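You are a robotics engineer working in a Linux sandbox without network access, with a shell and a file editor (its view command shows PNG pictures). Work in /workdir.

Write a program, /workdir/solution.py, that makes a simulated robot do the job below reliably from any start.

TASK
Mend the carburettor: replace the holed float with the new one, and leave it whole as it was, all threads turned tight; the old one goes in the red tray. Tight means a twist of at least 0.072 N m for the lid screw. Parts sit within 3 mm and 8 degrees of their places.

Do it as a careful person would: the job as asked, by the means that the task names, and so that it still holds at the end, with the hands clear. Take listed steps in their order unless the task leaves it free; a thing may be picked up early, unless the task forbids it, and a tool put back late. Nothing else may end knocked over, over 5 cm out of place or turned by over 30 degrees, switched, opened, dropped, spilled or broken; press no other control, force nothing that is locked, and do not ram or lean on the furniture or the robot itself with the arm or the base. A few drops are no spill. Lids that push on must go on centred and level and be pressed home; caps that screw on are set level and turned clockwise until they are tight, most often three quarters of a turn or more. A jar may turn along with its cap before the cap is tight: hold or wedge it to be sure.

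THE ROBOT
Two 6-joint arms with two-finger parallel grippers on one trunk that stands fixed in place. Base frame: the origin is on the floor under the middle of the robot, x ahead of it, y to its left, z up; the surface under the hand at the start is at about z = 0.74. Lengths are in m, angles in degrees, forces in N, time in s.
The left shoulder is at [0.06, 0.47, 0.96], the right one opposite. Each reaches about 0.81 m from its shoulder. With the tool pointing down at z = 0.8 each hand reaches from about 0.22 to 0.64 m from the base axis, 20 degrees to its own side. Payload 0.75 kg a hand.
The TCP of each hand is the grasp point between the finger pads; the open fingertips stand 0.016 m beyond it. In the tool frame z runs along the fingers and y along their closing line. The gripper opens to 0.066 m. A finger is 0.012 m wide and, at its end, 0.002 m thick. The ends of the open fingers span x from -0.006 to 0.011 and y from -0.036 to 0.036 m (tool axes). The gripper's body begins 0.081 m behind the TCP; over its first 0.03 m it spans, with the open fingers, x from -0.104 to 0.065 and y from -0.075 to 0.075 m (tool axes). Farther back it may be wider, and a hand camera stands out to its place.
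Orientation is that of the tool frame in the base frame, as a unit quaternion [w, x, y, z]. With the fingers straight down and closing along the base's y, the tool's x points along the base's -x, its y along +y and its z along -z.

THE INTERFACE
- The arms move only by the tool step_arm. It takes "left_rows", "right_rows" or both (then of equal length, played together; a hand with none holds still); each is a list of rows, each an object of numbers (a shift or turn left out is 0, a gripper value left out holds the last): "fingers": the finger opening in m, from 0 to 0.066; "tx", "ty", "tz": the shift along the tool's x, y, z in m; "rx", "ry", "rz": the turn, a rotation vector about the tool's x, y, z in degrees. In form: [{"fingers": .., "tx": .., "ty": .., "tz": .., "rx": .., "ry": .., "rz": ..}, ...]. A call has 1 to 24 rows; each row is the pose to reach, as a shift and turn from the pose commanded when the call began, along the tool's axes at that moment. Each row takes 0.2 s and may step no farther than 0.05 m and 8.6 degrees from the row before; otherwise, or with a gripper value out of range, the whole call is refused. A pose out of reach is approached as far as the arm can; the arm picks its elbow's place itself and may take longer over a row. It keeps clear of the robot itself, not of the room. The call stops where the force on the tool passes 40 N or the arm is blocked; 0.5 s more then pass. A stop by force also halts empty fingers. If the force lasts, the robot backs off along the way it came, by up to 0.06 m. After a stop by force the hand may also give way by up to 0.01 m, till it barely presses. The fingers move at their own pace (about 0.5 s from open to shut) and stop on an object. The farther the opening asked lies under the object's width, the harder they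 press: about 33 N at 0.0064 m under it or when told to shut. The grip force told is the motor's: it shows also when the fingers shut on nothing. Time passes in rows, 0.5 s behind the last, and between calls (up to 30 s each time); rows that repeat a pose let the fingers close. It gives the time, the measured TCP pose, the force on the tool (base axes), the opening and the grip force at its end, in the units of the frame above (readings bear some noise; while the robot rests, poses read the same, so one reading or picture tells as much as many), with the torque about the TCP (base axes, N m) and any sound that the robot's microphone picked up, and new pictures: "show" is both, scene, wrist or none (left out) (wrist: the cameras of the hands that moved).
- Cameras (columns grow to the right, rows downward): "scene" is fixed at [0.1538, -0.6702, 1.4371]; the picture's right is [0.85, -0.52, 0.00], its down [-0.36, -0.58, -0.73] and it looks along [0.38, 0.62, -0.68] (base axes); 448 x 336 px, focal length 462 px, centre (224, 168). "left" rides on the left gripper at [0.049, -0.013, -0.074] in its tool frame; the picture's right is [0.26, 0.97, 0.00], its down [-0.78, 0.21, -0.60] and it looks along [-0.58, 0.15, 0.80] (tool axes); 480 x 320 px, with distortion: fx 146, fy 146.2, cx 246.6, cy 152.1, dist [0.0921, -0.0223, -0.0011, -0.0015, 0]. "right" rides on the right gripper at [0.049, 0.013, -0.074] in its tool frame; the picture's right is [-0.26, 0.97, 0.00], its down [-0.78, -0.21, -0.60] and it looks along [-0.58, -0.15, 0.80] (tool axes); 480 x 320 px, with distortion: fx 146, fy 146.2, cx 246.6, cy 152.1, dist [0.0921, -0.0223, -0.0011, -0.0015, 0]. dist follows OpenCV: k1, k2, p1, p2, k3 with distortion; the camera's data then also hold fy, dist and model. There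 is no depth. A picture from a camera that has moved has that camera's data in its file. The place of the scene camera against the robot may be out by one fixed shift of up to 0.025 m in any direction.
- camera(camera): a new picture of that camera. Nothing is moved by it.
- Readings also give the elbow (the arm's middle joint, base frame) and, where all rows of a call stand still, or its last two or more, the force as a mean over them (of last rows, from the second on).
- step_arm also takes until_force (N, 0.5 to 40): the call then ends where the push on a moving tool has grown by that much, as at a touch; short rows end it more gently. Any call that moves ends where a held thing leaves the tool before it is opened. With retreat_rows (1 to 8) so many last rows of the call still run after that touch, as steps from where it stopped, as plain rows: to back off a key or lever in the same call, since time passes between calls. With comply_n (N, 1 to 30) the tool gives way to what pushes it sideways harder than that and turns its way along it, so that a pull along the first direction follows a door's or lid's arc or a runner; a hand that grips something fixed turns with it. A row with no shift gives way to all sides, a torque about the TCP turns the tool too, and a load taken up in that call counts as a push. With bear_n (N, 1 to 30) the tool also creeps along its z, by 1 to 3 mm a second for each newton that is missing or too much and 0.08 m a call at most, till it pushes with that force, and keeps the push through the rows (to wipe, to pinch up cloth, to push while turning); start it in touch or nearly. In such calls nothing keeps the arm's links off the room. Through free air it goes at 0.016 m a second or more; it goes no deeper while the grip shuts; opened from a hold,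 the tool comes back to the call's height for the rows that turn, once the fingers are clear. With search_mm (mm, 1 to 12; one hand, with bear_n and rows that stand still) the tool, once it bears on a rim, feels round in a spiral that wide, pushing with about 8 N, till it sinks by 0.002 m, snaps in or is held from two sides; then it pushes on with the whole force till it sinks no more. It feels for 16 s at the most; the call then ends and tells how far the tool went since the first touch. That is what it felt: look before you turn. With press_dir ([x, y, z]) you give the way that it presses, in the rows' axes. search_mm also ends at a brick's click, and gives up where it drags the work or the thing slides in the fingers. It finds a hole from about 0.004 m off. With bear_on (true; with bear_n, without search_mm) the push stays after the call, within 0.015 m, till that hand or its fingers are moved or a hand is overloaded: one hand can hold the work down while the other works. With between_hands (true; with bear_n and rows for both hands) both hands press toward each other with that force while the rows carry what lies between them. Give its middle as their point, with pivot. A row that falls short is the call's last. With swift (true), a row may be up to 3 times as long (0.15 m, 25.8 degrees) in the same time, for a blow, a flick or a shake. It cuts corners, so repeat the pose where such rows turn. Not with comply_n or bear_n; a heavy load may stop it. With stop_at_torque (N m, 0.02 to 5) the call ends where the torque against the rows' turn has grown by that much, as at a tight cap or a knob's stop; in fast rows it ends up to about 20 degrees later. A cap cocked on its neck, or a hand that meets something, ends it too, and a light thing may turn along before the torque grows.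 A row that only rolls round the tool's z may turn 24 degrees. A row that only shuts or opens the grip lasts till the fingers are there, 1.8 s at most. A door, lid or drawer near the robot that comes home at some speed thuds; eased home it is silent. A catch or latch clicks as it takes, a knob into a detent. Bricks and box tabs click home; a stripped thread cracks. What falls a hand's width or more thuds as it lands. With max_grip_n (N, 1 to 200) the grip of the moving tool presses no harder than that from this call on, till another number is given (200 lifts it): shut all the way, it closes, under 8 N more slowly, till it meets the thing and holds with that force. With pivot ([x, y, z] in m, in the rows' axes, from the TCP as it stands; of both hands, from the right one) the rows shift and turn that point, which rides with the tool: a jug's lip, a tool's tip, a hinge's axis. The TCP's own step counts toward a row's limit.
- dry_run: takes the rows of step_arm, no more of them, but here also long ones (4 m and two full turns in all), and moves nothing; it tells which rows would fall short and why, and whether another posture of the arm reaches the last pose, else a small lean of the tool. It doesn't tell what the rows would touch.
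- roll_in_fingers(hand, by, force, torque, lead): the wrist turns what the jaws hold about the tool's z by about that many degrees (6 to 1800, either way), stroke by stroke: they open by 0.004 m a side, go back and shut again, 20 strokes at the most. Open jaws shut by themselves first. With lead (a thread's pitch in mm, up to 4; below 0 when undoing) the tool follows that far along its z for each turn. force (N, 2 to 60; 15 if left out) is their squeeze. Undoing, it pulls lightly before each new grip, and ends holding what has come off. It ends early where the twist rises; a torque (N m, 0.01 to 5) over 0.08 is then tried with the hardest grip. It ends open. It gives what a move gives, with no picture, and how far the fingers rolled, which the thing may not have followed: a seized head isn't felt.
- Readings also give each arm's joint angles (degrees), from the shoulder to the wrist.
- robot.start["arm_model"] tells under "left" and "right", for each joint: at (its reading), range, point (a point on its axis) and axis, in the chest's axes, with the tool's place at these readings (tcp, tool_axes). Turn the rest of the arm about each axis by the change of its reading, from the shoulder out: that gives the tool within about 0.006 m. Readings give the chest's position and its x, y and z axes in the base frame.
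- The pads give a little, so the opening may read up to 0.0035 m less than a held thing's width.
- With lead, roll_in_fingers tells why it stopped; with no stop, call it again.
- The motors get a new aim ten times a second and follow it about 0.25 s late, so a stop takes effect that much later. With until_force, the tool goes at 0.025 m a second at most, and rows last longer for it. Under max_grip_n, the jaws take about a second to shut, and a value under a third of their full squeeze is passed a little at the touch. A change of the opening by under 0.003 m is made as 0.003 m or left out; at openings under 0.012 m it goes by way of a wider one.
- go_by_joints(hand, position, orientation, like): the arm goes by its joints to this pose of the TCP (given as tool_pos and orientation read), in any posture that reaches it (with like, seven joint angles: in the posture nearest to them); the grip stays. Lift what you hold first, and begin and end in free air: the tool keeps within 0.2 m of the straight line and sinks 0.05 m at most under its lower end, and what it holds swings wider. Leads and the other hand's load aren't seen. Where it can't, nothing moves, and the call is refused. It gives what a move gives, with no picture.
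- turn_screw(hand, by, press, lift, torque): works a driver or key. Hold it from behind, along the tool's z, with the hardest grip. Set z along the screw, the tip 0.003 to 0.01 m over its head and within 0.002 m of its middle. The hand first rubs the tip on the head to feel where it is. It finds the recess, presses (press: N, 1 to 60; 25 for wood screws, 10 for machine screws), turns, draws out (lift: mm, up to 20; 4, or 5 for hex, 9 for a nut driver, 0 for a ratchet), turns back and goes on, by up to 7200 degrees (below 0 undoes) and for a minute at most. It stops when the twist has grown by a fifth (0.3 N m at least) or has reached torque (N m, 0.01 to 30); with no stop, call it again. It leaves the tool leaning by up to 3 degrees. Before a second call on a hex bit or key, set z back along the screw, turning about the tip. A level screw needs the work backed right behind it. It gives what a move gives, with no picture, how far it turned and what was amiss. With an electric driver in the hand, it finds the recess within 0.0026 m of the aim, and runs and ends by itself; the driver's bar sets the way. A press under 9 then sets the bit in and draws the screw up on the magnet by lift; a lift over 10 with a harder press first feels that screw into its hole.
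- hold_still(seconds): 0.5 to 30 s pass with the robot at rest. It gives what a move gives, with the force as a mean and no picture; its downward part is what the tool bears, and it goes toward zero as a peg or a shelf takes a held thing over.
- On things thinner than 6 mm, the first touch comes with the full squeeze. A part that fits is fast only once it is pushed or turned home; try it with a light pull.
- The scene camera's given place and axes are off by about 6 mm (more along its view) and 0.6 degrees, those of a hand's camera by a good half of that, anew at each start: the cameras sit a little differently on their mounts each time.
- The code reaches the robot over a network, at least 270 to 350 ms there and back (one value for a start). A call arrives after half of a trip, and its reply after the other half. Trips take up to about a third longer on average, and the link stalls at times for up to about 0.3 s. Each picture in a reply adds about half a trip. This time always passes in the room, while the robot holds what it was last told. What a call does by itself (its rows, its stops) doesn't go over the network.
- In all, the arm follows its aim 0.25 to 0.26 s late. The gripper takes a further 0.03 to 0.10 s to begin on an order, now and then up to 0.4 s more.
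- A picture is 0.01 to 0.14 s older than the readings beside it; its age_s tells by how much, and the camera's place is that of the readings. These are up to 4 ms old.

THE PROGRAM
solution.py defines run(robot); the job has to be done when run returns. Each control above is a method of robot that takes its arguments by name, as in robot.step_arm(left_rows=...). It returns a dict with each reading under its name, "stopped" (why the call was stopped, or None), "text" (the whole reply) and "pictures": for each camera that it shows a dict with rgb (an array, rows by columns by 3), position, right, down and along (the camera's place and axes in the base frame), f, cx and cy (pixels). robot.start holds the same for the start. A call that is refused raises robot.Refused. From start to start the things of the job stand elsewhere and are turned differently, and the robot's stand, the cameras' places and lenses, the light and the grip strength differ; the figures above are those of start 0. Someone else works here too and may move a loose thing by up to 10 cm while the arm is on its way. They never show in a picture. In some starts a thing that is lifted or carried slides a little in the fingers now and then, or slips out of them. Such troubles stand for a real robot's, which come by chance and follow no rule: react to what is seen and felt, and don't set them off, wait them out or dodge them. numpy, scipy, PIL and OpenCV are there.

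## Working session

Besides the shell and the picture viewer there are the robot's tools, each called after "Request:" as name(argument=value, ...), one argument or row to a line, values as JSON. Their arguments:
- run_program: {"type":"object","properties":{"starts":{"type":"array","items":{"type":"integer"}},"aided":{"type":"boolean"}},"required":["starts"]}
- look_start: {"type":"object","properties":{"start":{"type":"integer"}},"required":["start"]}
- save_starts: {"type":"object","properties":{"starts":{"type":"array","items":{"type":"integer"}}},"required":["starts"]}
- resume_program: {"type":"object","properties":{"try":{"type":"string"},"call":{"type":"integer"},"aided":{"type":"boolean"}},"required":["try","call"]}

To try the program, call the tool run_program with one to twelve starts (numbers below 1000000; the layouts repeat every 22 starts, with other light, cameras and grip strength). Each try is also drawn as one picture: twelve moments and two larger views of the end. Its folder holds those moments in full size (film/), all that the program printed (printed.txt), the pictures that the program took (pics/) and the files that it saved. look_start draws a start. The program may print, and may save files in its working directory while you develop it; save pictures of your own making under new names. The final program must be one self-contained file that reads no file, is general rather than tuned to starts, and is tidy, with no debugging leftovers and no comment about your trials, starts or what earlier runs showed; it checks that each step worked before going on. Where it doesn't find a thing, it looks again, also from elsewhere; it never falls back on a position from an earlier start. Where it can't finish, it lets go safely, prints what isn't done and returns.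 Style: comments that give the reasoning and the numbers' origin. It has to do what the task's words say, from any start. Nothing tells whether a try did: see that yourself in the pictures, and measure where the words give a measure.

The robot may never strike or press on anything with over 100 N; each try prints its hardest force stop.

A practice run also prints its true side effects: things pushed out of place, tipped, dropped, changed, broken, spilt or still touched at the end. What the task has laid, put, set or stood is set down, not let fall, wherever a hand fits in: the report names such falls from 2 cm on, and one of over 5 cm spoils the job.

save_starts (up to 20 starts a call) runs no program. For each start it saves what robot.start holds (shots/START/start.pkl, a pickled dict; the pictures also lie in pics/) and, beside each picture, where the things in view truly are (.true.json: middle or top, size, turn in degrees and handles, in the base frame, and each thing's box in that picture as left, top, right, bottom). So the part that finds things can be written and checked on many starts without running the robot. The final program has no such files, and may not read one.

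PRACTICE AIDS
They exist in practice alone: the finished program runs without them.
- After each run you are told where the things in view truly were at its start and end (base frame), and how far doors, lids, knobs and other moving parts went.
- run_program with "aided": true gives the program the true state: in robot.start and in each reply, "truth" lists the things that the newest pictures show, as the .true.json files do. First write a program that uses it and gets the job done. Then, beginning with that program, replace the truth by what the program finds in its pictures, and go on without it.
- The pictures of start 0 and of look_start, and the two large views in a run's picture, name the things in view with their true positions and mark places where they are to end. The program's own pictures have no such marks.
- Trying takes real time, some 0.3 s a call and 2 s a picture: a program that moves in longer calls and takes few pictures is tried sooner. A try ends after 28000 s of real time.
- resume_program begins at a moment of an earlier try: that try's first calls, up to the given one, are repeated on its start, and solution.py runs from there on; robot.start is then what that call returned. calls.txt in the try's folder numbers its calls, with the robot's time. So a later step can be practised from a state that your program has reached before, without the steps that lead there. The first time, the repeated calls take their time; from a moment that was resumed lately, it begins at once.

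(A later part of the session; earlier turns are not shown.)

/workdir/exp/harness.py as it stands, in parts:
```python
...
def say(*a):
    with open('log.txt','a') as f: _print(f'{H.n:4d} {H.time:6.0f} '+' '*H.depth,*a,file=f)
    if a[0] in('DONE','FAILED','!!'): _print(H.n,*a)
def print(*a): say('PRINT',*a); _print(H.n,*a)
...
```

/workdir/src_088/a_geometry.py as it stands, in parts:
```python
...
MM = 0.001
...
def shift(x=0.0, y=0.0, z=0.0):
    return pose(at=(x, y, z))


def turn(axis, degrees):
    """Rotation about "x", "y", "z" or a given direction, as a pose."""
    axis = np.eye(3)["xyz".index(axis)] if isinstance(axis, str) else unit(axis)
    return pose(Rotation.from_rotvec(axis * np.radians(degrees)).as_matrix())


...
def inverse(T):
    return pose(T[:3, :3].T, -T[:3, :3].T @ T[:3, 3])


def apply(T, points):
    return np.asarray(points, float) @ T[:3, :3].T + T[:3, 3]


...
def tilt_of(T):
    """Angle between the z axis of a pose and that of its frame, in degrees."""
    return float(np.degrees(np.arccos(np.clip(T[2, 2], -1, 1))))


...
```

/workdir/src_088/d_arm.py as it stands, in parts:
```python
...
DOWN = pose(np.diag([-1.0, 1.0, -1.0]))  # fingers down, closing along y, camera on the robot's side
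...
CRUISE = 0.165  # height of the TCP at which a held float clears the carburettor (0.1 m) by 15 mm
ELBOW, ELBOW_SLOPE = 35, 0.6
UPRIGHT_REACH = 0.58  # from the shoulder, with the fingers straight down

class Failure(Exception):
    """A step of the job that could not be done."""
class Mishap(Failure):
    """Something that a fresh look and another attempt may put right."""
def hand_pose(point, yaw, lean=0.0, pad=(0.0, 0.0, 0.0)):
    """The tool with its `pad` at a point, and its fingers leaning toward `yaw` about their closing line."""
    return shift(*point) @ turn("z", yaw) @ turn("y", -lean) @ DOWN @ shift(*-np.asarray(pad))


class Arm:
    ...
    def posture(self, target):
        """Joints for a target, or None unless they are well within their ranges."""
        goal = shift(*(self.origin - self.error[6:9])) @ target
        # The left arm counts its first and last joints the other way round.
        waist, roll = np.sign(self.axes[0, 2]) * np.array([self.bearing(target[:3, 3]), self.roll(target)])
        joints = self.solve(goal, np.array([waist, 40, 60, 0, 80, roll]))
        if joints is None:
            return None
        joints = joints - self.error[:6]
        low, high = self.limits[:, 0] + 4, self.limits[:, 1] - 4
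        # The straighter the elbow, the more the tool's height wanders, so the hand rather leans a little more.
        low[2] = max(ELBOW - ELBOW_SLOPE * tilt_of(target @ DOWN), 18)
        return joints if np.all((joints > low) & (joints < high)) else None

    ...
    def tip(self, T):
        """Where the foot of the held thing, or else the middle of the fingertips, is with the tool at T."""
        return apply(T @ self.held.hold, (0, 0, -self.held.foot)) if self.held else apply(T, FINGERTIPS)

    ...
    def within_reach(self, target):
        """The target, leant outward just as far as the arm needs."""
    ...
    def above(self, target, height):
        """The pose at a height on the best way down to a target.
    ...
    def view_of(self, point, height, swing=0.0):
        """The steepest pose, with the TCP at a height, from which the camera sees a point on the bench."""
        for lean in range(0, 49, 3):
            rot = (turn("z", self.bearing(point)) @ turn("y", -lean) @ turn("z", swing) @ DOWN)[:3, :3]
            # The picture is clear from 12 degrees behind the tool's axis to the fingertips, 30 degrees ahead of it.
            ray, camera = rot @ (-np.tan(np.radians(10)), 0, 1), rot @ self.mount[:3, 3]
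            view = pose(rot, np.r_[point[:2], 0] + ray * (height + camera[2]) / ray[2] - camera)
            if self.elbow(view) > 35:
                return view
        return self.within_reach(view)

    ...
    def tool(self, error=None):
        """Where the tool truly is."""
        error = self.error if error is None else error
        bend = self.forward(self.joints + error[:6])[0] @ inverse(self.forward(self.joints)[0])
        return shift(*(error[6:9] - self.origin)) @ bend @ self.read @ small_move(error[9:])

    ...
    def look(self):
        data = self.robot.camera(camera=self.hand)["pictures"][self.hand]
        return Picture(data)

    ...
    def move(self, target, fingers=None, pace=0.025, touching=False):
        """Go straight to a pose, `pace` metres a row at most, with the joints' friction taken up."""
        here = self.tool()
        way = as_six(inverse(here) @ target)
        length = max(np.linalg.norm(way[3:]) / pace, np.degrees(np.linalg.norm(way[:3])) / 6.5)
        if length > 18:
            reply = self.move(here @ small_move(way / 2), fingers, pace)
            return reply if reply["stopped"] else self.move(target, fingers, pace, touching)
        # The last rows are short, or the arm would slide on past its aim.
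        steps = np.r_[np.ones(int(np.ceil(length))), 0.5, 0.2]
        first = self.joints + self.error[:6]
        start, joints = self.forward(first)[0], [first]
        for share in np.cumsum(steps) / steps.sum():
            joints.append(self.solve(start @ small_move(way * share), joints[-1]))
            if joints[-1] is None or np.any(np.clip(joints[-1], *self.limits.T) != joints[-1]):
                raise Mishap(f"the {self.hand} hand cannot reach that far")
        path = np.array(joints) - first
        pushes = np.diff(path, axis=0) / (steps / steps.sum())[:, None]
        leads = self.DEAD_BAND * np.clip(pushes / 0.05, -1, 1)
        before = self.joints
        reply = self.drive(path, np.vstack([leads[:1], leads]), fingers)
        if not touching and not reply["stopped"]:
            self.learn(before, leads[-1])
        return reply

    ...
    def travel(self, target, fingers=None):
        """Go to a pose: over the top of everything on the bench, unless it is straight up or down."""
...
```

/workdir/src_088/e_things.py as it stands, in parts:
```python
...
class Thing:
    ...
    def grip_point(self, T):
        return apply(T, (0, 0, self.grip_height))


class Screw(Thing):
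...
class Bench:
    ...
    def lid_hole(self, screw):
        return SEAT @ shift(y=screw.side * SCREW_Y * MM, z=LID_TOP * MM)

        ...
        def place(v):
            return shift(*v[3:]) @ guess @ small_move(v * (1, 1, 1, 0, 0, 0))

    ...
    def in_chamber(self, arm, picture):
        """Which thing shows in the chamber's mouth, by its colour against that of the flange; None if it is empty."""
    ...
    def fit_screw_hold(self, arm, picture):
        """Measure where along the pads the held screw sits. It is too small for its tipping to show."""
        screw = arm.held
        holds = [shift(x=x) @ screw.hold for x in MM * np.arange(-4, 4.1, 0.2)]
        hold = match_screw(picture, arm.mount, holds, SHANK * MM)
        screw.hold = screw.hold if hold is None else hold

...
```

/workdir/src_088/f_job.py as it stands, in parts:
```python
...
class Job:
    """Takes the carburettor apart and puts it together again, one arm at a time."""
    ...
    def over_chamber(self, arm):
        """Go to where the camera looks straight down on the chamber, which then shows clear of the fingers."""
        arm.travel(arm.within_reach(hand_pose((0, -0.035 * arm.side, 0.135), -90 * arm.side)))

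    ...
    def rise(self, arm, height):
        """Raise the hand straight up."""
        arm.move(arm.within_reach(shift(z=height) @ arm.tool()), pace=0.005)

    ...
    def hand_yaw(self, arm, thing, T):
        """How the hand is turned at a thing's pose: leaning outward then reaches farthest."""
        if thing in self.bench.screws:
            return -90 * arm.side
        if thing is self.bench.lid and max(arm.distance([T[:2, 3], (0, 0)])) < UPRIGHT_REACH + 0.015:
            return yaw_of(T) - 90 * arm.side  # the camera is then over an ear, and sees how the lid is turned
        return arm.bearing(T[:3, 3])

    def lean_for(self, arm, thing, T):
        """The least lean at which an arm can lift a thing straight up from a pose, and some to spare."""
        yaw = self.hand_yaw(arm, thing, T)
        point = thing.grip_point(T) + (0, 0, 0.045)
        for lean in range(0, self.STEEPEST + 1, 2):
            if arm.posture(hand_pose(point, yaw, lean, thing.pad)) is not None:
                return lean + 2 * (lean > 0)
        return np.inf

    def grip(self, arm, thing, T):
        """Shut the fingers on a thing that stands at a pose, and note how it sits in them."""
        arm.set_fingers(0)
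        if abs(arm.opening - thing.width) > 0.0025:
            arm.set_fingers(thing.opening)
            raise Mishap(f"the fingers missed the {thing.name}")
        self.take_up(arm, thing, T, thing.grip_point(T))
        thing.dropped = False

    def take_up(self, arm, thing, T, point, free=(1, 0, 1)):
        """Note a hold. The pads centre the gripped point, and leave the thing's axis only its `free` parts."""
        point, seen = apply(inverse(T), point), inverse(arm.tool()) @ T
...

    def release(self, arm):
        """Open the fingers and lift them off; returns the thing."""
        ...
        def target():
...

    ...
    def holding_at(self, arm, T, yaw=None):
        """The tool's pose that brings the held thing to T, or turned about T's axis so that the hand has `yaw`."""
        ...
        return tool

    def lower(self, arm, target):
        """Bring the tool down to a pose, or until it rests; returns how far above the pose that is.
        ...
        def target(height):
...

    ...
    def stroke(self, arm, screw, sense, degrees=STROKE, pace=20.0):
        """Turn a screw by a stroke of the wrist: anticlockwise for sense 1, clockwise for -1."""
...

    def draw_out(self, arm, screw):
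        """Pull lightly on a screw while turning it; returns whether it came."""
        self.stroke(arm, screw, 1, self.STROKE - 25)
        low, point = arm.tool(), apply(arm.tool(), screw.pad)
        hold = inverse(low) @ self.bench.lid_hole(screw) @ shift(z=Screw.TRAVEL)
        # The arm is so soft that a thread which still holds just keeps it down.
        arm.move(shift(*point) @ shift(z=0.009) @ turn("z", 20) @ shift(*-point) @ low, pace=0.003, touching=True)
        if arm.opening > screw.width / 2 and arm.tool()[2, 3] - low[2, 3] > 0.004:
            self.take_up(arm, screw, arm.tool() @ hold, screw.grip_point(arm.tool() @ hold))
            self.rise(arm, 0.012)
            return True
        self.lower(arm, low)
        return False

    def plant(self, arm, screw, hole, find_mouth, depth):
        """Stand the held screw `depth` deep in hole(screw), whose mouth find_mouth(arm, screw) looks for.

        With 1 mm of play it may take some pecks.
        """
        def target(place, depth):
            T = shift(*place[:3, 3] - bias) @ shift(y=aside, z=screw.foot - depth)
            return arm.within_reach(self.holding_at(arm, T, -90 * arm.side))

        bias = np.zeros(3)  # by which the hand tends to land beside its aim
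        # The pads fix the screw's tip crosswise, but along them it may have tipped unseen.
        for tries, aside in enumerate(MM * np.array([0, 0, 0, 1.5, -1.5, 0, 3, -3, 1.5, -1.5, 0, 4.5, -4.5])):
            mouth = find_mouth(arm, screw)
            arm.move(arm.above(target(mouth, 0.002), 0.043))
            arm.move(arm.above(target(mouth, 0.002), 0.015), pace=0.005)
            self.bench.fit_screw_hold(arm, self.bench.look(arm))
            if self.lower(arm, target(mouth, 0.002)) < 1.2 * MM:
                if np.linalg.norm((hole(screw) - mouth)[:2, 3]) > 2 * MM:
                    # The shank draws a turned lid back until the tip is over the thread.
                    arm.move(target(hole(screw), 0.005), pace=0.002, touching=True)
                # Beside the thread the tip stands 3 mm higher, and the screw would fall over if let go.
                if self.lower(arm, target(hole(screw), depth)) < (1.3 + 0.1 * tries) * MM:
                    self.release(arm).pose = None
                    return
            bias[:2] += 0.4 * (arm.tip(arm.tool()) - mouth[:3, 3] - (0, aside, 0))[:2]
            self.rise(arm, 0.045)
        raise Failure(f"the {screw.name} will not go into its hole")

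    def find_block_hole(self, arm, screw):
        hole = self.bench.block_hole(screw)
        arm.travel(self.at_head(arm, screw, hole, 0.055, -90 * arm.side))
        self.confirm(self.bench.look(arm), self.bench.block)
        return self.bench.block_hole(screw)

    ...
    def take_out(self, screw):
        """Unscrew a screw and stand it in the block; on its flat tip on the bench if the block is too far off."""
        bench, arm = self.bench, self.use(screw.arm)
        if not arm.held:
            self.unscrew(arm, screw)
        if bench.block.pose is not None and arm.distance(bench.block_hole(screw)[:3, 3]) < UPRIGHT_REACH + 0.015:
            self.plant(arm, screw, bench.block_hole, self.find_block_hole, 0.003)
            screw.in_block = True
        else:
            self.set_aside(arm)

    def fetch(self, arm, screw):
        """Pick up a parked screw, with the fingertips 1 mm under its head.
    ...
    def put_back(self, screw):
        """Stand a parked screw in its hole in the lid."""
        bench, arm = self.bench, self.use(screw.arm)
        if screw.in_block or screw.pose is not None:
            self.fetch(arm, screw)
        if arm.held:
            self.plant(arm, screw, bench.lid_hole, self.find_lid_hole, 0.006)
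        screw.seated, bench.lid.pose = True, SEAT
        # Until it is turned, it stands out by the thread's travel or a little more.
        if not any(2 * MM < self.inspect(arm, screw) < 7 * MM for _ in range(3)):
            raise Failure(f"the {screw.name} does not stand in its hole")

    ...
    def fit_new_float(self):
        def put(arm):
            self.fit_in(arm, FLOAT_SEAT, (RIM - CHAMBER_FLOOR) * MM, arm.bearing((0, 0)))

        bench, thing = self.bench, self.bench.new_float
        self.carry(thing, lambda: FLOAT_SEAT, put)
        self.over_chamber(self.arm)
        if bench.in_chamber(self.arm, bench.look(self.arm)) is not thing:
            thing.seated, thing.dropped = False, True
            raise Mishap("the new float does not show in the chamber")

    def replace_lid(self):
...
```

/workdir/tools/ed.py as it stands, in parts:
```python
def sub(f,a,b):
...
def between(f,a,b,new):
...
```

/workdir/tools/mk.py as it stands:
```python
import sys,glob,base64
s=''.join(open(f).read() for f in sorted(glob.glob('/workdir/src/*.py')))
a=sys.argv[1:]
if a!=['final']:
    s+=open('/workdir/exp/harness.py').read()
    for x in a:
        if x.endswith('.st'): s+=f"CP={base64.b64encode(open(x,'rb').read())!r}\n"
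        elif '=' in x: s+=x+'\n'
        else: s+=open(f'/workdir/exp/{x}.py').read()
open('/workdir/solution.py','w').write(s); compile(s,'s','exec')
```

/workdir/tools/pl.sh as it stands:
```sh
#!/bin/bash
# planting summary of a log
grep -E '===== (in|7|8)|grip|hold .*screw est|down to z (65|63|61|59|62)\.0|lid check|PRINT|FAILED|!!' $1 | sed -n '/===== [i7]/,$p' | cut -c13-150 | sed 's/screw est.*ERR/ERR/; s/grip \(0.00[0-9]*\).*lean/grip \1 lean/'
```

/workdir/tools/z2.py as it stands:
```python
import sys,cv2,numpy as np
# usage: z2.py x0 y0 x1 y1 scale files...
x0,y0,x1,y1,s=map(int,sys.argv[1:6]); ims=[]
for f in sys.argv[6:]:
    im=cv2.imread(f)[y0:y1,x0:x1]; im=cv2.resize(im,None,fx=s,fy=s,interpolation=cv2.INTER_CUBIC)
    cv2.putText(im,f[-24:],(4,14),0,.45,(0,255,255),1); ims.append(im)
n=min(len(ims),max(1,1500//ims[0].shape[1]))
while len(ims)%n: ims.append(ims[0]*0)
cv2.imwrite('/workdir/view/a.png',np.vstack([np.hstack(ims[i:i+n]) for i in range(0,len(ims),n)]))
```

```bash
cd /workdir; cat > /tmp/e.py <<'E'
from ed import *
J='src/f_job.py'
between(J,'    def lean_for(','    def grip(','''    def lean_for(self, arm, thing, T):
        """The least lean at which an arm can lift a thing straight up from a pose with its elbow well bent."""
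        yaw, point = self.hand_yaw(arm, thing, T), thing.grip_point(T)
        for lean in range(0, self.STEEPEST + 1, 2):
            elbow = min(arm.elbow(hand_pose(point + (0, 0, z), yaw, lean, thing.pad)) for z in (0, 0.045))
            if elbow > WELL_BENT:
                break
        return lean if elbow else np.inf

''')
between(J,'    def draw_out(','    def plant(','''    def tug(self, arm, screw, degrees):
        """Turn a screw by a little and pull lightly; returns whether its thread holds it.

        The arm is so soft that a thread just keeps it down, with about a newton for each millimetre.
        """
        low, about = arm.tool(), shift(*apply(arm.tool(), screw.pad))
        turned = about @ turn("z", degrees) @ inverse(about) @ low
        if degrees < 0:  # a thread takes only while the screw is pressed into it
            arm.move(shift(z=-0.003) @ turned, touching=True)
        arm.move(shift(z=0.009) @ turned, pace=0.003, touching=True)
        return arm.tool()[2, 3] - low[2, 3] < 0.004

    def draw_out(self, arm, screw):
        """Give a screw a last stroke and take it along; returns whether it came."""
        self.stroke(arm, screw, 1, self.STROKE - 25)
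        low = arm.tool()
        hold = inverse(low) @ self.bench.lid_hole(screw) @ shift(z=Screw.TRAVEL)
        if self.tug(arm, screw, 20) or arm.opening < screw.width / 2:
            self.lower(arm, low)
            return False
        self.take_up(arm, screw, arm.tool() @ hold, screw.grip_point(arm.tool() @ hold))
        self.rise(arm, 0.012)
        return True

''')
sub(J,'''                # Beside the thread the tip stands 3 mm higher, and the screw would fall over if let go.
                if self.lower(arm, target(hole(screw), depth)) < (1.3 + 0.1 * tries) * MM:
''','''                # Beside the thread the tip stands 2.5 mm higher, and the screw would fall over if let go.
                # The hold is known only to 2 mm in height, so unless it is plainly deep enough, try the thread.
                if self.lower(arm, target(hole(screw), depth)) < SURE * MM or self.tug(arm, screw, -BITE):
''')
sub(J,'''        self.over_chamber(self.arm)
        if bench.in_chamber(self.arm, bench.look(self.arm)) is not thing:
            thing.seated, thing.dropped = False, True
            raise Mishap("the new float does not show in the chamber")
''','''        for height in (0.15, 0.2):
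            self.arm.travel(self.arm.view_of((0, 0), height))
            if bench.in_chamber(self.arm, bench.look(self.arm)) is thing:
                return
        thing.seated, thing.dropped = False, True
        raise Mishap("the new float does not show in the chamber")
''')
A='src/d_arm.py'
sub(A,'ELBOW, ELBOW_SLOPE = 35, 0.6\n','WELL_BENT = 35  # degrees; the straighter the elbow is than this, the more the tool\'s height wanders\nSURE, BITE = 1.2, 30\n')
sub(A,'''        # The straighter the elbow, the more the tool's height wanders, so the hand rather leans a little more.
        low[2] = max(ELBOW - ELBOW_SLOPE * tilt_of(target @ DOWN), 18)
''','''        # A far reach is shared between straightening the elbow and leaning the hand.
        low[2] = max(WELL_BENT - 0.6 * tilt_of(target @ DOWN), 18)
''')
sub(A,'if self.elbow(view) > 35:','if self.elbow(view) > WELL_BENT:')
sub(A,'''            if joints[-1] is None or np.any(np.clip(joints[-1], *self.limits.T) != joints[-1]):
''','''            if joints[-1] is None or np.abs(np.clip(joints[-1], *self.limits.T) - joints[-1]).max() > 2:
''')
open('/workdir/exp/harness.py','a').write('''_tug=Job.tug
def tug(j,arm,s,d):
    z=arm.tool(); r=_tug(j,arm,s,d); say('tug',d,r,(arm.tool()-z)[:3,3]*1000,arm.force); return r
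Job.tug=tug
''')
E
./py /tmp/e.py; sed -i 's/lid check|PRINT/lid check|tug|lift |PRINT/' tools/pl.sh; python tools/mk.py runs/076_start1/cp07_306.st SIDE=1 NC=6 SURE=-5 cyc; cat py
```

```text
#!/bin/bash
cd /workdir; PYTHONPATH=/workdir/tools:$PYTHONPATH exec python "$@"
```

Request:
resume_program(
  try="076_start1",
  call=306,
  aided=true,
)

```text
start 1: the program ran to its end; ended at 1016 s after 174 calls; force stops 0; side effects: cb screw0 is still touched; picture: runs/089_start1/film.png
truly, at the start (base frame, m): new float middle [0.557, 0.128, 0.766], turned -132.0 degrees; float chamber lid middle [0.483, -0.09, 0.821], turned -90.0 degrees; red tray top [0.468, 0.036, 0.744], turned 7.0 degrees; cross screwdriver middle [0.407, -0.251, 0.755], turned 80.0 degrees; screw block middle [0.483, -0.251, 0.746], turned -81.0 degrees; red tray middle [0.468, 0.036, 0.751], turned -173.0 degrees; finned head middle [0.398, -0.45, 0.755], turned -90.0 degrees; new barrel middle [0.556, -0.465, 0.778], turned -90.0 degrees; carburettor leaflet middle [0.752, -0.12, 0.873], turned -74.0 degrees
truly, at the end (base frame, m): float chamber lid middle [0.483, -0.089, 0.821], turned -91.0 degrees; lid screw middle [0.487, -0.275, 0.806], turned 108.0 degrees; holed float middle [0.477, 0.038, 0.77], turned -78.0 degrees; red tray top [0.468, 0.036, 0.744], turned 7.0 degrees; screw block middle [0.484, -0.252, 0.746], turned -83.0 degrees; cross screwdriver middle [0.407, -0.251, 0.755], turned 80.0 degrees; finned head middle [0.398, -0.45, 0.755], turned -90.0 degrees; new barrel middle [0.556, -0.465, 0.778], turned -90.0 degrees; carburettor leaflet middle [0.752, -0.12, 0.873], turned -74.0 degrees; new piston middle [0.483, -0.575,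 0.762], turned -90.0 degrees; black plug cap middle [0.568, -0.575, 0.761], turned -90.0 degrees; red tray middle [0.468, 0.036, 0.751], turned -173.0 degrees; head nut middle [0.326, -0.56, 0.754], turned -90.0 degrees; small parts board middle [0.353, -0.685, 0.751], turned -90.0 degrees
480 FAILED Failure('the left screw will not go into its hole')
```

```bash
cd /workdir; bash tools/pl.sh runs/089_start1/log.txt | cut -c1-120 | head -40
```

```text
 ===== in 0
  grip 0.0078 lean 9.9 [ 3.3  0.  11.4]
  lid check True -0.1 ] true y-90 t0 
  hold [ 3.2 -0.  13.3] left ERR [-0.1 -0.1 -0.1] true y-73 t4
  down to z 65.0 off [0.4 0.7 0.4] fz -0.1 elbow 50
  down to z 61.0 off [0.7 0.5 4.3] fz -0.6 elbow 51
  down to z 59.0 off [0.3 0.7 3.8] fz 5.0 elbow 50
  tug -30 True [ 0.2 -0.7  0.6] [  0.   -1.  -12.7]
 lift 4.2 expected 3.5 left ERR [0.  0.  0.5] true y-102 t0
 lift 3.8 expected 3.5 left ERR [0.  0.  0.1] true y-102 t0
 tug 20 False [ 2.7  2.3 15.8] [ 9.9  8.1 -1.1]
  hold [ 2.6 -0.  10.8] left ERR [-1.5 -0.8 -0.4] true y108 t2
  tug -30 False [ 1.1 -2.1  9.2] [ 3.1  1.  -3.3]
  hold [ 2.4 -0.  10.8] left ERR [-1.5  0.1 -0.2] true y108 t2
  tug -30 False [ 1.9 -0.8  9.8] [ 1.8  1.5 -3.4]
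  hold [ 2.4 -0.  10.8] left ERR [-1.6 -0.5 -0. ] true y108 t3
  tug -30 False [ 1.9 -0.5  9.6] [ 6.8  4.3 -2.5]
  hold [ 2.2 -0.  10.8] left ERR [-0.7 -0.6 -0.7] true y108 t2
  tug -30 False [ 3.2 -0.5 10.3] [ 2.3  0.8 -4.4]
  hold [ 2.2 -0.  10.8] left ERR [-1.9  0.5 -0.5] true y108 t2
  tug -30 False [ 1.2 -0.6  8.9] [ 0.5 -0.3 -3.6]
  hold [ 2.2 -0.  10.8] left ERR [-1.1 -0.7 -0.2] true y108 t2
  tug -30 False [ 1.3 -0.2  8.9] [ 4.9  2.5 -3.5]
  hold [ 2.4 -0.  10.8] left ERR [-0.8  0.3 -0.8] true y108 t3
  hold [ 2.2 -0.  10.8] left ERR [-1. -0.  0.] true y108 t3
  hold [ 2.2 -0.  10.8] left ERR [-1.1  0.1 -0.6] true y108 t3
  tug -30 False [ 2.6 -0.1 10.2] [ 1.  -0.3 -3.6]
  hold [ 2.4 -0.  10.8] left ERR [-1.1 -0.1 -0.6] true y108 t2
  tug -30 False [ 2.  -0.5  8.9] [ 0.  -0.6 -3.9]
  hold [ 2.6 -0.  10.8] left ERR [-2.  -0.2 -0.6] true y108 t3
  tug -30 False [ 0.9 -0.4  9.2] [ 0.1  0.3 -5.4]
  hold [ 2.6 -0.  10.8] left ERR [-0.6 -0.6 -0.9] true y108 t3
  hold [ 2.6 -0.  10.8] left ERR [-1.3 -0.5 -0.1] true y108 t2
 FAILED Failure('the left screw will not go into its hole')
```

```bash
cd /workdir; sed -i 's/< SURE \* MM or/< (SURE if depth > 0.004 else 1.2) * MM or/' src/f_job.py; python tools/mk.py runs/076_start1/cp07_306.st SIDE=1 NC=10 SURE=-5 cyc
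```

```text
(no output)
```

Request:
resume_program(
  try="076_start1",
  call=306,
  aided=true,
)

```text
start 1: the program ran to its end; ended at 2288 s after 830 calls; force stops 0; side effects: none; picture: runs/090_start1/film.png
truly, at the start (base frame, m): new float middle [0.557, 0.128, 0.766], turned -132.0 degrees; float chamber lid middle [0.483, -0.09, 0.821], turned -90.0 degrees; red tray top [0.468, 0.036, 0.744], turned 7.0 degrees; cross screwdriver middle [0.407, -0.251, 0.755], turned 80.0 degrees; screw block middle [0.483, -0.251, 0.746], turned -81.0 degrees; red tray middle [0.468, 0.036, 0.751], turned -173.0 degrees; finned head middle [0.398, -0.45, 0.755], turned -90.0 degrees; new barrel middle [0.556, -0.465, 0.778], turned -90.0 degrees; carburettor leaflet middle [0.752, -0.12, 0.873], turned -74.0 degrees
truly, at the end (base frame, m): float chamber lid middle [0.483, -0.09, 0.821], turned -92.0 degrees; lid screw middle [0.469, -0.279, 0.751], turned -59.0 degrees; lid screw middle [0.473, -0.242, 0.751], turned 94.0 degrees; holed float middle [0.477, 0.038, 0.77], turned -78.0 degrees; red tray top [0.468, 0.036, 0.744], turned 7.0 degrees; screw block middle [0.471, -0.261, 0.746], turned -94.0 degrees; cross screwdriver middle [0.407, -0.251, 0.755], turned 80.0 degrees; finned head middle [0.398, -0.45, 0.755], turned -90.0 degrees; new barrel middle [0.556, -0.465, 0.778], turned -90.0 degrees; new piston middle [0.483, -0.575, 0.762], turned -90.0 degrees; black plug cap middle [0.568, -0.575, 0.761], turned -90.0 degrees; carburettor leaflet middle [0.752, -0.12, 0.873], turned -74.0 degrees; red tray middle [0.468, 0.036, 0.751], turned -173.0 degrees; head nut middle [0.326, -0.56, 0.754], turned -90.0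 degrees; small parts board middle [0.353, -0.685, 0.751], turned -90.0 degrees
1136 DONE
```

```bash
cd /workdir; bash tools/pl.sh runs/090_start1/log.txt | grep -E "=====|tug|z 61|z 59|PRINT|!!" | cut -c1-120 | head -90
```

```text
 ===== in 0
  down to z 61.0 off [1.4 0.8 4.7] fz 7.0 elbow 50
  tug -30 False [1.7 0.2 8.9] [ 4.1  2.1 -3.8]
  down to z 61.0 off [1.1 0.  2. ] fz 2.2 elbow 51
  tug -30 True [ 0.1 -0.3  0.5] [  4.6   4.9 -10.2]
 tug 20 False [ 0.5  0.5 10.6] [ 1.2  1.3 -2.3]
 ===== in 1
  down to z 61.0 off [0.8 1.5 4.6] fz 0.3 elbow 48
  down to z 59.0 off [1.3 1.7 7. ] fz 5.1 elbow 47
  tug -30 False [ 0.5 -0.1  8.9] [ 3.5  2.6 -2.8]
  down to z 61.0 off [0.8 1.1 2.4] fz 8.4 elbow 49
  tug -30 True [-0.7 -0.8  0.5] [ -2.9  -4.3 -16.3]
 tug 20 False [-0.6  0.2 10.2] [12.3 11.1 -1.9]
 ===== in 2
  down to z 61.0 off [1.4 1.1 2.3] fz 1.7 elbow 49
  tug -30 True [-0.2 -0.6  0.4] [ -2.7  -1.6 -17.2]
 tug 20 False [-2.4 -1.4  6.5] [ 0.6  0.1 -1.5]
 ===== in 3
  down to z 61.0 off [ 0.8 -0.1  2. ] fz 8.2 elbow 48
  tug -30 True [-1.  -1.4  2.5] [ -6.7  -5.9 -17.1]
 tug 20 False [ 1.8  1.  13.4] [-3.7 -4.6 -1.3]
 ===== in 4
  down to z 61.0 off [2.1 0.4 2.8] fz 3.9 elbow 49
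  tug -30 True [-0.9 -0.1  0. ] [  1.1   2.4 -14.2]
 tug 20 False [ 1.6  1.5 13.7] [10.1  8.2 -0.8]
 ===== in 5
  down to z 61.0 off [2.8 1.1 5.5] fz 1.0 elbow 47
  down to z 59.0 off [2.9 1.3 7.4] fz 6.3 elbow 46
  tug -30 False [2.2 1.9 9.8] [ 5.4  5.9 -3. ]
  down to z 61.0 off [1.6 0.2 2.6] fz 2.1 elbow 49
  tug -30 True [-0.1 -0.4  0.2] [ -0.6   1.5 -15.1]
 tug 20 False [ 1.6  1.6 13.4] [-4.3 -4.2 -1.9]
 ===== in 6
  down to z 61.0 off [2.8 1.4 5.7] fz 2.3 elbow 49
  down to z 59.0 off [2.9 1.2 7.5] fz 7.2 elbow 48
  tug -30 False [ 1.5 -0.5  6.5] [ 0.3 -0.6 -3.8]
  down to z 61.0 off [3.4 1.6 5.1] fz 2.8 elbow 50
  down to z 59.0 off [3.4 2.2 7.3] fz 5.0 elbow 49
  tug -30 False [ 0.2  0.6 10.2] [-1.5 -1.2 -4. ]
  down to z 61.0 off [ 3.1 -0.3  5.4] fz 3.8 elbow 49
  down to z 59.0 off [2.9 1.  7.3] fz 4.3 elbow 48
  tug -30 False [ 0.1 -0.8  9.1] [-0.8 -1.4 -3.4]
  down to z 61.0 off [2.1 0.3 5.4] fz 3.5 elbow 50
  down to z 59.0 off [3.1 1.9 7.5] fz 4.8 elbow 48
  tug -30 False [-0.1 -1.2  7.7] [ 0.6 -0.8 -3.3]
  down to z 61.0 off [ 2.9 -0.3  5.7] fz 3.4 elbow 47
  down to z 59.0 off [ 2.8 -0.3  7.6] fz 5.4 elbow 47
  tug -30 False [-0.1  0.1  8.5] [ 2.4  1.  -3.7]
  down to z 61.0 off [ 0.5 -0.2  2.4] fz 1.7 elbow 49
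  tug -30 True [ 0.2 -0.5  0.1] [  4.7   4.4 -10.9]
 tug 20 False [ 1.5  1.7 17.4] [-6.3 -6.2 -2. ]
  tug -30 False [ 1.3 -1.4 11.4] [ 3.1  1.4 -3.9]
 ===== in 7
  down to z 61.0 off [0.4 0.8 2.7] fz 0.0 elbow 48
  tug -30 True [ 0.1 -0.9  1.3] [ -4.2  -4.4 -16.2]
 tug 20 False [ 2.5  2.7 15.6] [ 2.6  2.1 -1.9]
  tug -30 False [ 0.5 -1.5 10.1] [ 1.   0.9 -4.9]
 ===== in 8
  down to z 61.0 off [2.9 1.6 5.6] fz 0.1 elbow 48
  down to z 59.0 off [3.2 1.8 7.5] fz 9.4 elbow 47
  tug -30 False [1.1 0.4 9.8] [-1.8 -1.6 -3.7]
  down to z 61.0 off [1.3 0.4 2.4] fz 3.4 elbow 49
  tug -30 True [-0.3  0.   0.6] [ -3.3  -2.7 -16.6]
 tug 20 False [ 1.6  1.7 16.5] [-5.9 -4.9 -1.9]
  tug -30 False [ 2.7  0.  12.5] [ 4.3  2.7 -3.2]
  tug -30 False [-0.2 -0.9  9.5] [-0.6 -0.4 -2.4]
 ===== in 9
  down to z 61.0 off [3.3 2.  5.2] fz 8.0 elbow 50
  tug -30 False [ 0.1 -0.   8.9] [ 1.7  2.6 -3.5]
  down to z 61.0 off [1.6 0.6 2.1] fz 1.5 elbow 50
  tug -30 True [-0.5  0.1 -0.1] [  0.5   2.2 -15.3]
 tug 20 False [ 1.9  1.2 12.4] [ 8.1  7.6 -1.3]
  tug -30 False [ 1.2 -0.7 11.7] [ 3.8  2.  -3.1]
```

```bash
cd /workdir; bash tools/pl.sh runs/090_start1/log.txt | sed -n '/in 5/,/in 7/p' | cut -c1-120 | head -90; sed -n '/===== out 8/,/===== in 9/p' runs/090_start1/log.txt | grep -A40 "> plant" | cut -c1-150
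```

```text
 ===== in 5
  grip 0.0078 lean 7.8 [ 4.   0.  10.9]
  lid check True -1.3 ] true y-91 t0 
  hold [ 3.4  0.  12.9] left ERR [ 0.4 -0.7  0.1] true y62 t4
  down to z 65.0 off [1.8 0.8 1.8] fz 0.7 elbow 47
  down to z 61.0 off [2.8 1.1 5.5] fz 1.0 elbow 47
  down to z 59.0 off [2.9 1.3 7.4] fz 6.3 elbow 46
  tug -30 False [2.2 1.9 9.8] [ 5.4  5.9 -3. ]
  lid check True -10.9  true y-101 t0 
  hold [ 3.2  0.  12.9] left ERR [ 0.2 -0.3  0.5] true y63 t4
  down to z 65.0 off [0.2 0.4 2. ] fz 0.8 elbow 47
  down to z 61.0 off [1.6 0.2 2.6] fz 2.1 elbow 49
  tug -30 True [-0.1 -0.4  0.2] [ -0.6   1.5 -15.1]
 lift 3.8 expected 3.5 left ERR [0.  0.  0.1] true y34 t0
 lift 4.8 expected 3.5 left ERR [0.  0.  1.1] true y34 t0
 tug 20 False [ 1.6  1.6 13.4] [-4.3 -4.2 -1.9]
  hold [ 1.7 -0.  10.9] left ERR [-2.   0.7 -1. ] true y-94 t3
 ===== in 6
  grip 0.0076 lean 8.0 [ 2.3  0.  10.8]
  lid check True -3.8 ] true y-94 t0 
  hold [ 2.8  0.  12.8] left ERR [-0.2 -0.6  0.1] true y-96 t8
  down to z 65.0 off [1.1 1.7 5.6] fz 3.6 elbow 47
  down to z 63.0 off [2.6 2.2 7.6] fz 3.9 elbow 46
  lid check True -3.5 ] true y-94 t0 
  hold [ 2.6  0.  12.8] left ERR [-0.7 -0.6  0.3] true y-96 t8
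  down to z 65.0 off [0.3 0.8 1.5] fz 1.5 elbow 48
  down to z 61.0 off [2.8 1.4 5.7] fz 2.3 elbow 49
  down to z 59.0 off [2.9 1.2 7.5] fz 7.2 elbow 48
  tug -30 False [ 1.5 -0.5  6.5] [ 0.3 -0.6 -3.8]
  lid check True -6.8 ] true y-97 t0 
  hold [ 2.6  0.  12.8] left ERR [ 0.2 -0.6  0.2] true y-97 t7
  down to z 65.0 off [0.2 1.  1.1] fz 0.8 elbow 48
  down to z 61.0 off [3.4 1.6 5.1] fz 2.8 elbow 50
  down to z 59.0 off [3.4 2.2 7.3] fz 5.0 elbow 49
  tug -30 False [ 0.2  0.6 10.2] [-1.5 -1.2 -4. ]
  lid check True -7.5 ] true y-97 t0 
  hold [ 2.6  0.  12.8] left ERR [ 0.3 -0.4 -0.2] true y-97 t7
  down to z 65.0 off [ 0.5 -0.3  1.6] fz 1.2 elbow 47
  down to z 61.0 off [ 3.1 -0.3  5.4] fz 3.8 elbow 49
  down to z 59.0 off [2.9 1.  7.3] fz 4.3 elbow 48
  tug -30 False [ 0.1 -0.8  9.1] [-0.8 -1.4 -3.4]
  lid check True -6.4 ] true y-96 t0 
  hold [ 2.8  0.  12.8] left ERR [-0.1  0.2  0.7] true y-97 t6
  down to z 65.0 off [0.8 0.6 5.4] fz 4.7 elbow 48
  down to z 63.0 off [2.  1.7 7.4] fz 5.0 elbow 47
  lid check True -6.6 ] true y-97 t0 
  hold [ 2.8  0.  12.8] left ERR [ 0.3 -0.4  0.4] true y-97 t6
  down to z 65.0 off [ 0.8 -0.   1.6] fz 1.5 elbow 48
  down to z 61.0 off [2.1 0.3 5.4] fz 3.5 elbow 50
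  down to z 59.0 off [3.1 1.9 7.5] fz 4.8 elbow 48
  tug -30 False [-0.1 -1.2  7.7] [ 0.6 -0.8 -3.3]
  lid check True -5.6 ] true y-96 t0 
  hold [ 3.   0.  12.8] left ERR [-0.1 -0.6  0.5] true y-98 t6
  down to z 65.0 off [ 0.8 -0.5  1.4] fz 1.2 elbow 46
  down to z 61.0 off [ 2.9 -0.3  5.7] fz 3.4 elbow 47
  down to z 59.0 off [ 2.8 -0.3  7.6] fz 5.4 elbow 47
  tug -30 False [-0.1  0.1  8.5] [ 2.4  1.  -3.7]
  lid check True -8.5 ] true y-98 t0 
  hold [ 3.   0.  12.8] left ERR [0.2 0.  0.5] true y-98 t5
  down to z 65.0 off [0.2 0.4 5.1] fz 2.1 elbow 48
  down to z 63.0 off [0.4 0.9 7.1] fz 5.4 elbow 48
  lid check True -8.7 ] true y-99 t0 
  hold [ 3.   0.  12.8] left ERR [-0.4 -0.  -0.2] true y-98 t5
  down to z 65.0 off [-0.  -0.3  1.2] fz 0.9 elbow 46
  down to z 61.0 off [ 0.5 -0.2  2.4] fz 1.7 elbow 49
  tug -30 True [ 0.2 -0.5  0.1] [  4.7   4.4 -10.9]
 lift 4.0 expected 3.5 left ERR [0.  0.  0.3] true y-135 t0
 lift 4.2 expected 3.5 left ERR [0.  0.  0.5] true y-135 t0
 tug 20 False [ 1.5  1.7 17.4] [-6.3 -6.2 -2. ]
  hold [ 2.9 -0.  11. ] left ERR [-1.2  0.6 -1. ] true y89 t1
  tug -30 False [ 1.3 -1.4 11.4] [ 3.1  1.4 -3.9]
  hold [ 3.1 -0.  11. ] left ERR [-1.6  0.7 -1.5] true y89 t1
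 ===== in 7
1016   2051  > plant right left screw   0.003
1020   2058   look r [ -22.  -186.2   82.5] yaw 90 lean 0.2 18/19 False corr [0. 0. 0.] 0.0
1020   2058   spot True screw block est [ -14.7 -168.5    6. ] y-95 t0 ERR [-1.7  0.5 -0. ] true y-94 t0
1023   2064   look r [ -22.6 -186.8   47.3] yaw 90 lean 2.5 13/22 False corr [0. 0. 0.] 0.0
1023   2064   hold [ 2.4 -0.  11.3] left screw est [ -21.9 -189.    31.6] y-19 t2 ERR [-1.9  1.  -1.4] true y121 t1
1024   2067   down to z 8.0 off [-2.8 -0.9  2.6] fz 5.7 elbow 96
1024   2067   lowered 0.6
1025   2069   down to z 7.0 off [-1.9 -0.7  3.5] fz 8.4 elbow 96
1025   2069   lowered 1.5
1027   2073   down to z 19.5 off [1.5 0.5 3.5] fz -3.2 elbow 96
1027   2073   tug -30 False [ 2.7  0.  12.5] [ 4.3  2.7 -3.2]
1030   2079   look r [ -20.7 -185.1   83.9] yaw 90 lean 0.2 18/19 False corr [0. 0. 0.] 0.0
1030   2079   spot True screw block est [ -13.4 -168.1    6. ] y-94 t0 ERR [-1.4 -0.1  0. ] true y-94 t0
1033   2084   look r [ -18.9 -185.    46.6] yaw 90 lean 2.7 17/21 False corr [0. 0. 0.] 0.0
1033   2084   hold [ 2.4 -0.  11.3] left screw est [ -18.1 -187.3   30.9] y-19 t3 ERR [-1.1  0.7 -1.1] true y121 t1
1034   2087   down to z 8.0 off [-1.4 -0.6  2.5] fz 5.3 elbow 95
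1034   2087   lowered 0.5
1035   2089   down to z 7.0 off [-1.1 -0.5  3.5] fz 5.7 elbow 95
1036   2091   down to z 5.0 off [-0.5 -0.3  5.4] fz 9.3 elbow 95
1036   2091   lowered 1.4
1038   2096   down to z 19.4 off [-1.6 -0.5  0.5] fz -2.4 elbow 95
1038   2096   tug -30 False [-0.2 -0.9  9.5] [-0.6 -0.4 -2.4]
1041   2102   look r [ -16.9 -183.5   84. ] yaw 90 lean 0.2 16/17 False corr [0. 0. 0.] 0.0
1041   2102   spot True screw block est [ -14.7 -169.8    6. ] y-95 t0 ERR [-1.7  0.2 -0. ] true y-95 t0
1044   2107   look r [ -17.5 -186.5   47.7] yaw 90 lean 2.5 14/21 False corr [0. 0. 0.] 0.0
1044   2107   hold [ 2.6 -0.  11.3] left screw est [ -16.8 -189.    32. ] y-19 t3 ERR [-1.8 -0.  -1. ] true y121 t1
1045   2110   down to z 8.0 off [-0.3 -0.6 -0.3] fz 1.8 elbow 95
1045   2110   lowered -2.3
1046   2112   down to z 7.0 off [-0.4 -0.3  0.1] fz 2.6 elbow 95
1046   2112   lowered -1.9
1046   2112   > release right
1048   2116  ===== in 9
```

```bash
cd /workdir; cat > /tmp/e.py <<'E'
from ed import *
J='src/f_job.py'
between(J,'    def plant(','    def find_block_hole(','''    def sink(self, arm, screw, target):
        """Lower a screw, whose tip is in a hole's mouth, until the tool is at a target; returns whether it went in."""
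        push = 0.0
        for _ in range(3):
            # The shank draws a turned lid back until the tip is over the thread, against the friction of both.
            way = arm.tip(target) - arm.tip(arm.tool())
            if abs(way[0]) < MM or way[2] > -1.2 * MM:
                break
            push += 0.7 * way[0]
            arm.move(shift(x=push, z=MM) @ target, pace=0.002, touching=True)
        height = self.lower(arm, target)
        # Beside the thread the tip stands 2.5 mm higher, and the screw would fall over if let go. The hold is
        # known only to 2 mm in height, so where that leaves a doubt, the thread itself has to tell.
        return height < 1.2 * MM or height < 3 * MM and self.tug(arm, screw, -30)

    def plant(self, arm, screw, hole, find_mouth):
        """Stand the held screw in hole(screw), whose mouth find_mouth(arm, screw) looks for.

        With 1 mm of play it may take some pecks.
        """
        def target(place, depth):
            T = shift(*place[:3, 3] - bias) @ shift(y=aside, z=screw.foot - depth)
            return arm.within_reach(self.holding_at(arm, T, -90 * arm.side))

        bias = np.zeros(3)  # by which the hand tends to land beside its aim
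        # The pads fix the screw's tip crosswise, but along them it may have tipped unseen.
        for aside in MM * np.array([0, 0, 0, 1.5, -1.5, 0, 3, -3, 1.5, -1.5, 0, 4.5, -4.5]):
            mouth = find_mouth(arm, screw)
            arm.move(arm.above(target(mouth, 0.002), 0.043))
            arm.move(arm.above(target(mouth, 0.002), 0.015), pace=0.005)
            self.bench.fit_screw_hold(arm, self.bench.look(arm))
            entered = self.lower(arm, target(mouth, 0.002)) < 1.2 * MM
            landed = arm.tip(arm.tool())
            if entered and self.sink(arm, screw, target(hole(screw), 0.006)):
                self.release(arm).pose = None
                return
            bias[:2] += 0.4 * (landed - mouth[:3, 3] - (0, aside, 0))[:2]
            self.rise(arm, 0.045)
        raise Failure(f"the {screw.name} will not go into its hole")

''')
sub(J,'self.find_block_hole, 0.003)','self.find_block_hole)')
sub(J,'self.find_lid_hole, 0.006)','self.find_lid_hole)')
sub('src/d_arm.py','SURE, BITE = 1.2, 30\n','')
E
./py /tmp/e.py; sed -i 's/(65|63|61|59|62)/(65|64|63|61|59|62)/' tools/pl.sh; python tools/mk.py runs/076_start1/cp07_306.st SIDE=1 NC=12 cyc
```

```text
(no output)
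```

Request:
resume_program(
  try="076_start1",
  call=306,
  aided=true,
)

```text
start 1: the program ran to its end; ended at 996 s after 177 calls; force stops 0; side effects: none; picture: runs/091_start1/film.png
truly, at the start (base frame, m): new float middle [0.557, 0.128, 0.766], turned -132.0 degrees; float chamber lid middle [0.483, -0.09, 0.821], turned -90.0 degrees; red tray top [0.468, 0.036, 0.744], turned 7.0 degrees; cross screwdriver middle [0.407, -0.251, 0.755], turned 80.0 degrees; screw block middle [0.483, -0.251, 0.746], turned -81.0 degrees; red tray middle [0.468, 0.036, 0.751], turned -173.0 degrees; finned head middle [0.398, -0.45, 0.755], turned -90.0 degrees; new barrel middle [0.556, -0.465, 0.778], turned -90.0 degrees; carburettor leaflet middle [0.752, -0.12, 0.873], turned -74.0 degrees
truly, at the end (base frame, m): float chamber lid middle [0.483, -0.089, 0.821], turned -93.0 degrees; lid screw middle [0.482, -0.06, 0.812], turned -121.0 degrees; holed float middle [0.477, 0.038, 0.77], turned -78.0 degrees; red tray top [0.468, 0.036, 0.744], turned 7.0 degrees; red tray middle [0.468, 0.036, 0.751], turned -173.0 degrees; screw block middle [0.484, -0.253, 0.746], turned -81.0 degrees; cross screwdriver middle [0.407, -0.251, 0.755], turned 80.0 degrees; carburettor leaflet middle [0.752, -0.12, 0.873], turned -74.0 degrees; finned head middle [0.398, -0.45, 0.755], turned -90.0 degrees; new barrel middle [0.556, -0.465, 0.778], turned -90.0 degrees
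483 FAILED Failure('the left screw does not stand in its hole')
```

```bash
cd /workdir; grep -E "===== |tug -30|z 6[0-9].0|z 59|z [2468].0|PRINT|!!|lid check" runs/091_start1/log.txt | cut -c13-90 | sed 's/  */ /g; s/down to z//; s/elbow.*//; s/true y.*//' | tr '\n' '|' | sed 's/=====/\n/g'
```

```text
 
 in 0| lid check True -0.2 ] |  65.0 off [0.7 0.6 1.4] fz 1.1 |  61.0 off [3.3 1. 5.2] fz 3.2 |  59.0 off [3.3 1. 7.2] fz 6.7 | lid check True -5.4 ] |  65.0 off [0. 0.2 1. ] fz 1.2 |  64.0 off [ 2.5 -0.5 -0.5] fz -1.6 |  61.0 off [ 0.4 -0.5 2.4] fz 1.9 | 
 out 0|  8.0 off [-2.5 -0.8 -0.4] fz 1.8 |  4.0 off [-0.1 -0.2 0.6] fz 2.4 | 
 in 1| lid check True -0.5 ] |  65.0 off [ 1.6 -0.1 0.5] fz -0.3 |  64.0 off [ 1.6 0.7 -1.2] fz -1.3 |  61.0 off [1.1 1.2 3.2] fz 4.4 | 
 out 1|  8.0 off [-2.8 -0.7 0.2] fz 0.7 |  4.0 off [-1.5 -1.2 1. ] fz 2.0 | 
 in 2| lid check True -2.3 ] |  65.0 off [1.2 0.5 1.6] fz 0.2 |  64.0 off [ 1.3 1.5 -0.3] fz -2.6 |  61.0 off [0.3 1.6 3. ] fz 4.1 |== in',k); job.persist(job.put_back,s)|
```

```bash
cd /workdir; sed -n '/===== in 2/,$p' runs/091_start1/log.txt | cut -c1-160 | grep -v "^ *File\|^    "| tail -40; ls runs/091_start1/*.png | tail -8
```

```text
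 442    925  ===== in 2
 442    925  > fetch right left screw
 444    927   look r [  -0.5 -178.3   81.1] yaw 91 lean 10.3 53/71 True corr [-0.3 -0.3 -0.2] 0.2
 444    927   spot True screw block est [   0.7 -163.3    5.9] y-80 t0 ERR [-1.3 -0.3 -0.1] true y-80 t0
 446    929   look r [   0.5 -179.5   45.7] yaw 90 lean 8.4 42/80 False corr [0. 0. 0.] 0.0
 446    929   spot True screw block est [   0.7 -163.     5.9] y-80 t0 ERR [-1.3 -0.  -0.1] true y-80 t0
 446    929   screw True [ 5.6 -4.2 29.6] left screw est [   6.1 -180.9   11.4] y-80 t0 ERR [ 0.1 -0.9 -0.6] true y-114 t20
 447    933   down to z 16.0 off [-1.3 -0.7 -0.6] fz 2.4 elbow 92
 448    933   look r [   4.9 -179.7   29.7] yaw 90 lean 8.2 47/84 False corr [0. 0. 0.] 0.0
 448    933   screw True [ 3.5 -0.7 13.6] left screw est [   5.6 -181.2   11.4] y-80 t0 ERR [-0.4 -1.2 -0.6] true y-114 t20
 450    938   down to z 16.0 off [-1.9 -0.3 -0.8] fz 2.3 elbow 92
 451    938   look r [   3.7 -179.4   29.5] yaw 90 lean 7.8 43/84 False corr [0. 0. 0.] 0.0
 451    938   screw True [ 3.5 -2.4 13.4] left screw est [   6.1 -181.    11.4] y-80 t0 ERR [ 0.1 -1.  -0.6] true y-114 t20
 453    944   down to z 16.0 off [-1.2  0.2 -0.6] fz 1.5 elbow 92
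 454    944   look r [   4.9 -178.8   29.7] yaw 90 lean 8.0 45/84 False corr [0. 0. 0.] 0.0
 454    944   screw True [ 3.9 -1.2 13.5] left screw est [   6.1 -180.8   11.4] y-80 t0 ERR [ 0.1 -0.8 -0.6] true y-114 t20
 456    950   down to z 16.0 off [-0.4  0.1 -1. ] fz 1.7 elbow 92
 457    950   look r [   5.8 -179.1   28.8] yaw 90 lean 7.9 53/85 True corr [ 0.  -0.4 -0.5] 0.2
 457    950   screw True [ 4.6 -0.3 12.5] left screw est [   6.1 -181.9   11.4] y-80 t0 ERR [ 0.1 -1.9 -0.6] true y-114 t20
 458    952   grip 0.008 32.8 [   5.1 -178.8   29. ] yaw 90 lean 7.9 [ 4.7 -0.  10.7]
 459    955  > plant right left screw  
 463    962   lid check True -2.3 ] true y-92 t0 
 466    968   look r [  1.5  34.3 108.8] yaw 91 lean 9.5 173/180 True corr [0.2 0.3 0.1] 0.1
 466    968   hold [ 3.5  0.  12.7] left screw est [ 2.4 32.9 91.3] y-80 t3 ERR [ 1.4 -0.1  0.3] true y-115 t12
 467    971   down to z 65.0 off [1.2 0.5 1.6] fz 0.2 elbow 47
 467    971   lowered -0.4
 468    973   down to z 64.0 off [ 1.3  1.5 -0.3] fz -2.6 elbow 48
 469    975   down to z 61.0 off [0.3 1.6 3. ] fz 4.1 elbow 48
 469    975   lowered 1.0
 469    975   > release right
 475    984  look r [ -0.1  33.4 101.5] yaw 90 lean 2.6 146/173 True corr [-0.1  0.   0. ] 0.2
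 475    984  lift -0.4 expected 3.5 left screw est [ 0.  31.  65.9] y0 t0 ERR [ 1.   1.  -6.1] true y-121 t36
 479    989  look r [  0.1  34.4 101.8] yaw 90 lean 2.9 149/177 True corr [-0.2 -0.2 -0.3] 0.1
 479    989  lift 0.2 expected 0.0 left screw est [ 0.  31.  66.5] y0 t0 ERR [ 1.   1.  -5.5] true y-121 t36
 483    995  look r [ -0.4  33.9 100.1] yaw 90 lean 3.1 145/171 True corr [0.2 0.  0.1] 0.1
 483    995  lift -0.2 expected 0.2 left screw est [ 0.  31.  66.1] y0 t0 ERR [ 1.   1.  -5.9] true y-121 t36
 483    995  FAILED Failure('the left screw does not stand in its hole')
 483    995  Traceback (most recent call last):
<run_path>.Failure: the left screw does not stand in its hole

runs/091_start1/p0451.png
runs/091_start1/p0454.png
runs/091_start1/p0457.png
runs/091_start1/p0463.png
runs/091_start1/p0466.png
runs/091_start1/p0475.png
runs/091_start1/p0479.png
runs/091_start1/p0483.png
```

```bash
cd /workdir; cat > tools/t22.py <<'E'
import re,glob,sys,numpy as np
for f in sorted(glob.glob('runs/*/log.txt')):
    n=int(f.split('/')[1][:3])
    if n<int(sys.argv[1]): continue
    s=open(f).read(); out=[]
    for m in re.finditer(r'> fetch.*?screw True.*? true y\S+ t(\d+).*?> plant.*?hold \[.*? true y\S+ t(\d+)',s,re.S): out.append(f'{m[1]}>{m[2]}')
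    if out: print(f.split('/')[1],*out)
E
./py tools/t22.py 68; ./py tools/z2.py 170 100 330 220 4 runs/091_start1/p0446.png runs/091_start1/p0457.png runs/091_start1/p0466.png runs/091_start1/p0475.png
```

```text
068_start29 0>3 0>4
068_start3 0>6 0>3
068_start32 0>4
068_start36 0>4 0>3
068_start5 12>12 0>4
068_start8 0>5
076_start1 0>7
076_start10 0>3 0>3
076_start16 0>3 0>4
076_start2 0>3 0>11
076_start3 0>4 0>3
076_start32 0>2 0>3
076_start41 0>3 0>4
076_start8 0>4 0>4
078_start1 0>6 1>14 0>4 0>9 0>10 0>4 0>4 0>3 0>3 0>4 0>8 0>8
088_start100 0>3 0>3
088_start101 0>3 0>2
088_start102 0>7 0>4
088_start103 0>2 0>3
088_start105 0>2 13>15
088_start88 0>4 0>5
088_start92 0>2 0>3
088_start93 0>3 0>3
088_start94 0>3 0>4
088_start95 0>4 0>1
088_start97 0>4 0>3
088_start99 0>4 0>3
089_start1 0>4
090_start1 0>6 0>4 0>8 0>4 0>7 0>4 0>8 0>3 0>6 10>18
091_start1 0>5 18>11 20>12
```

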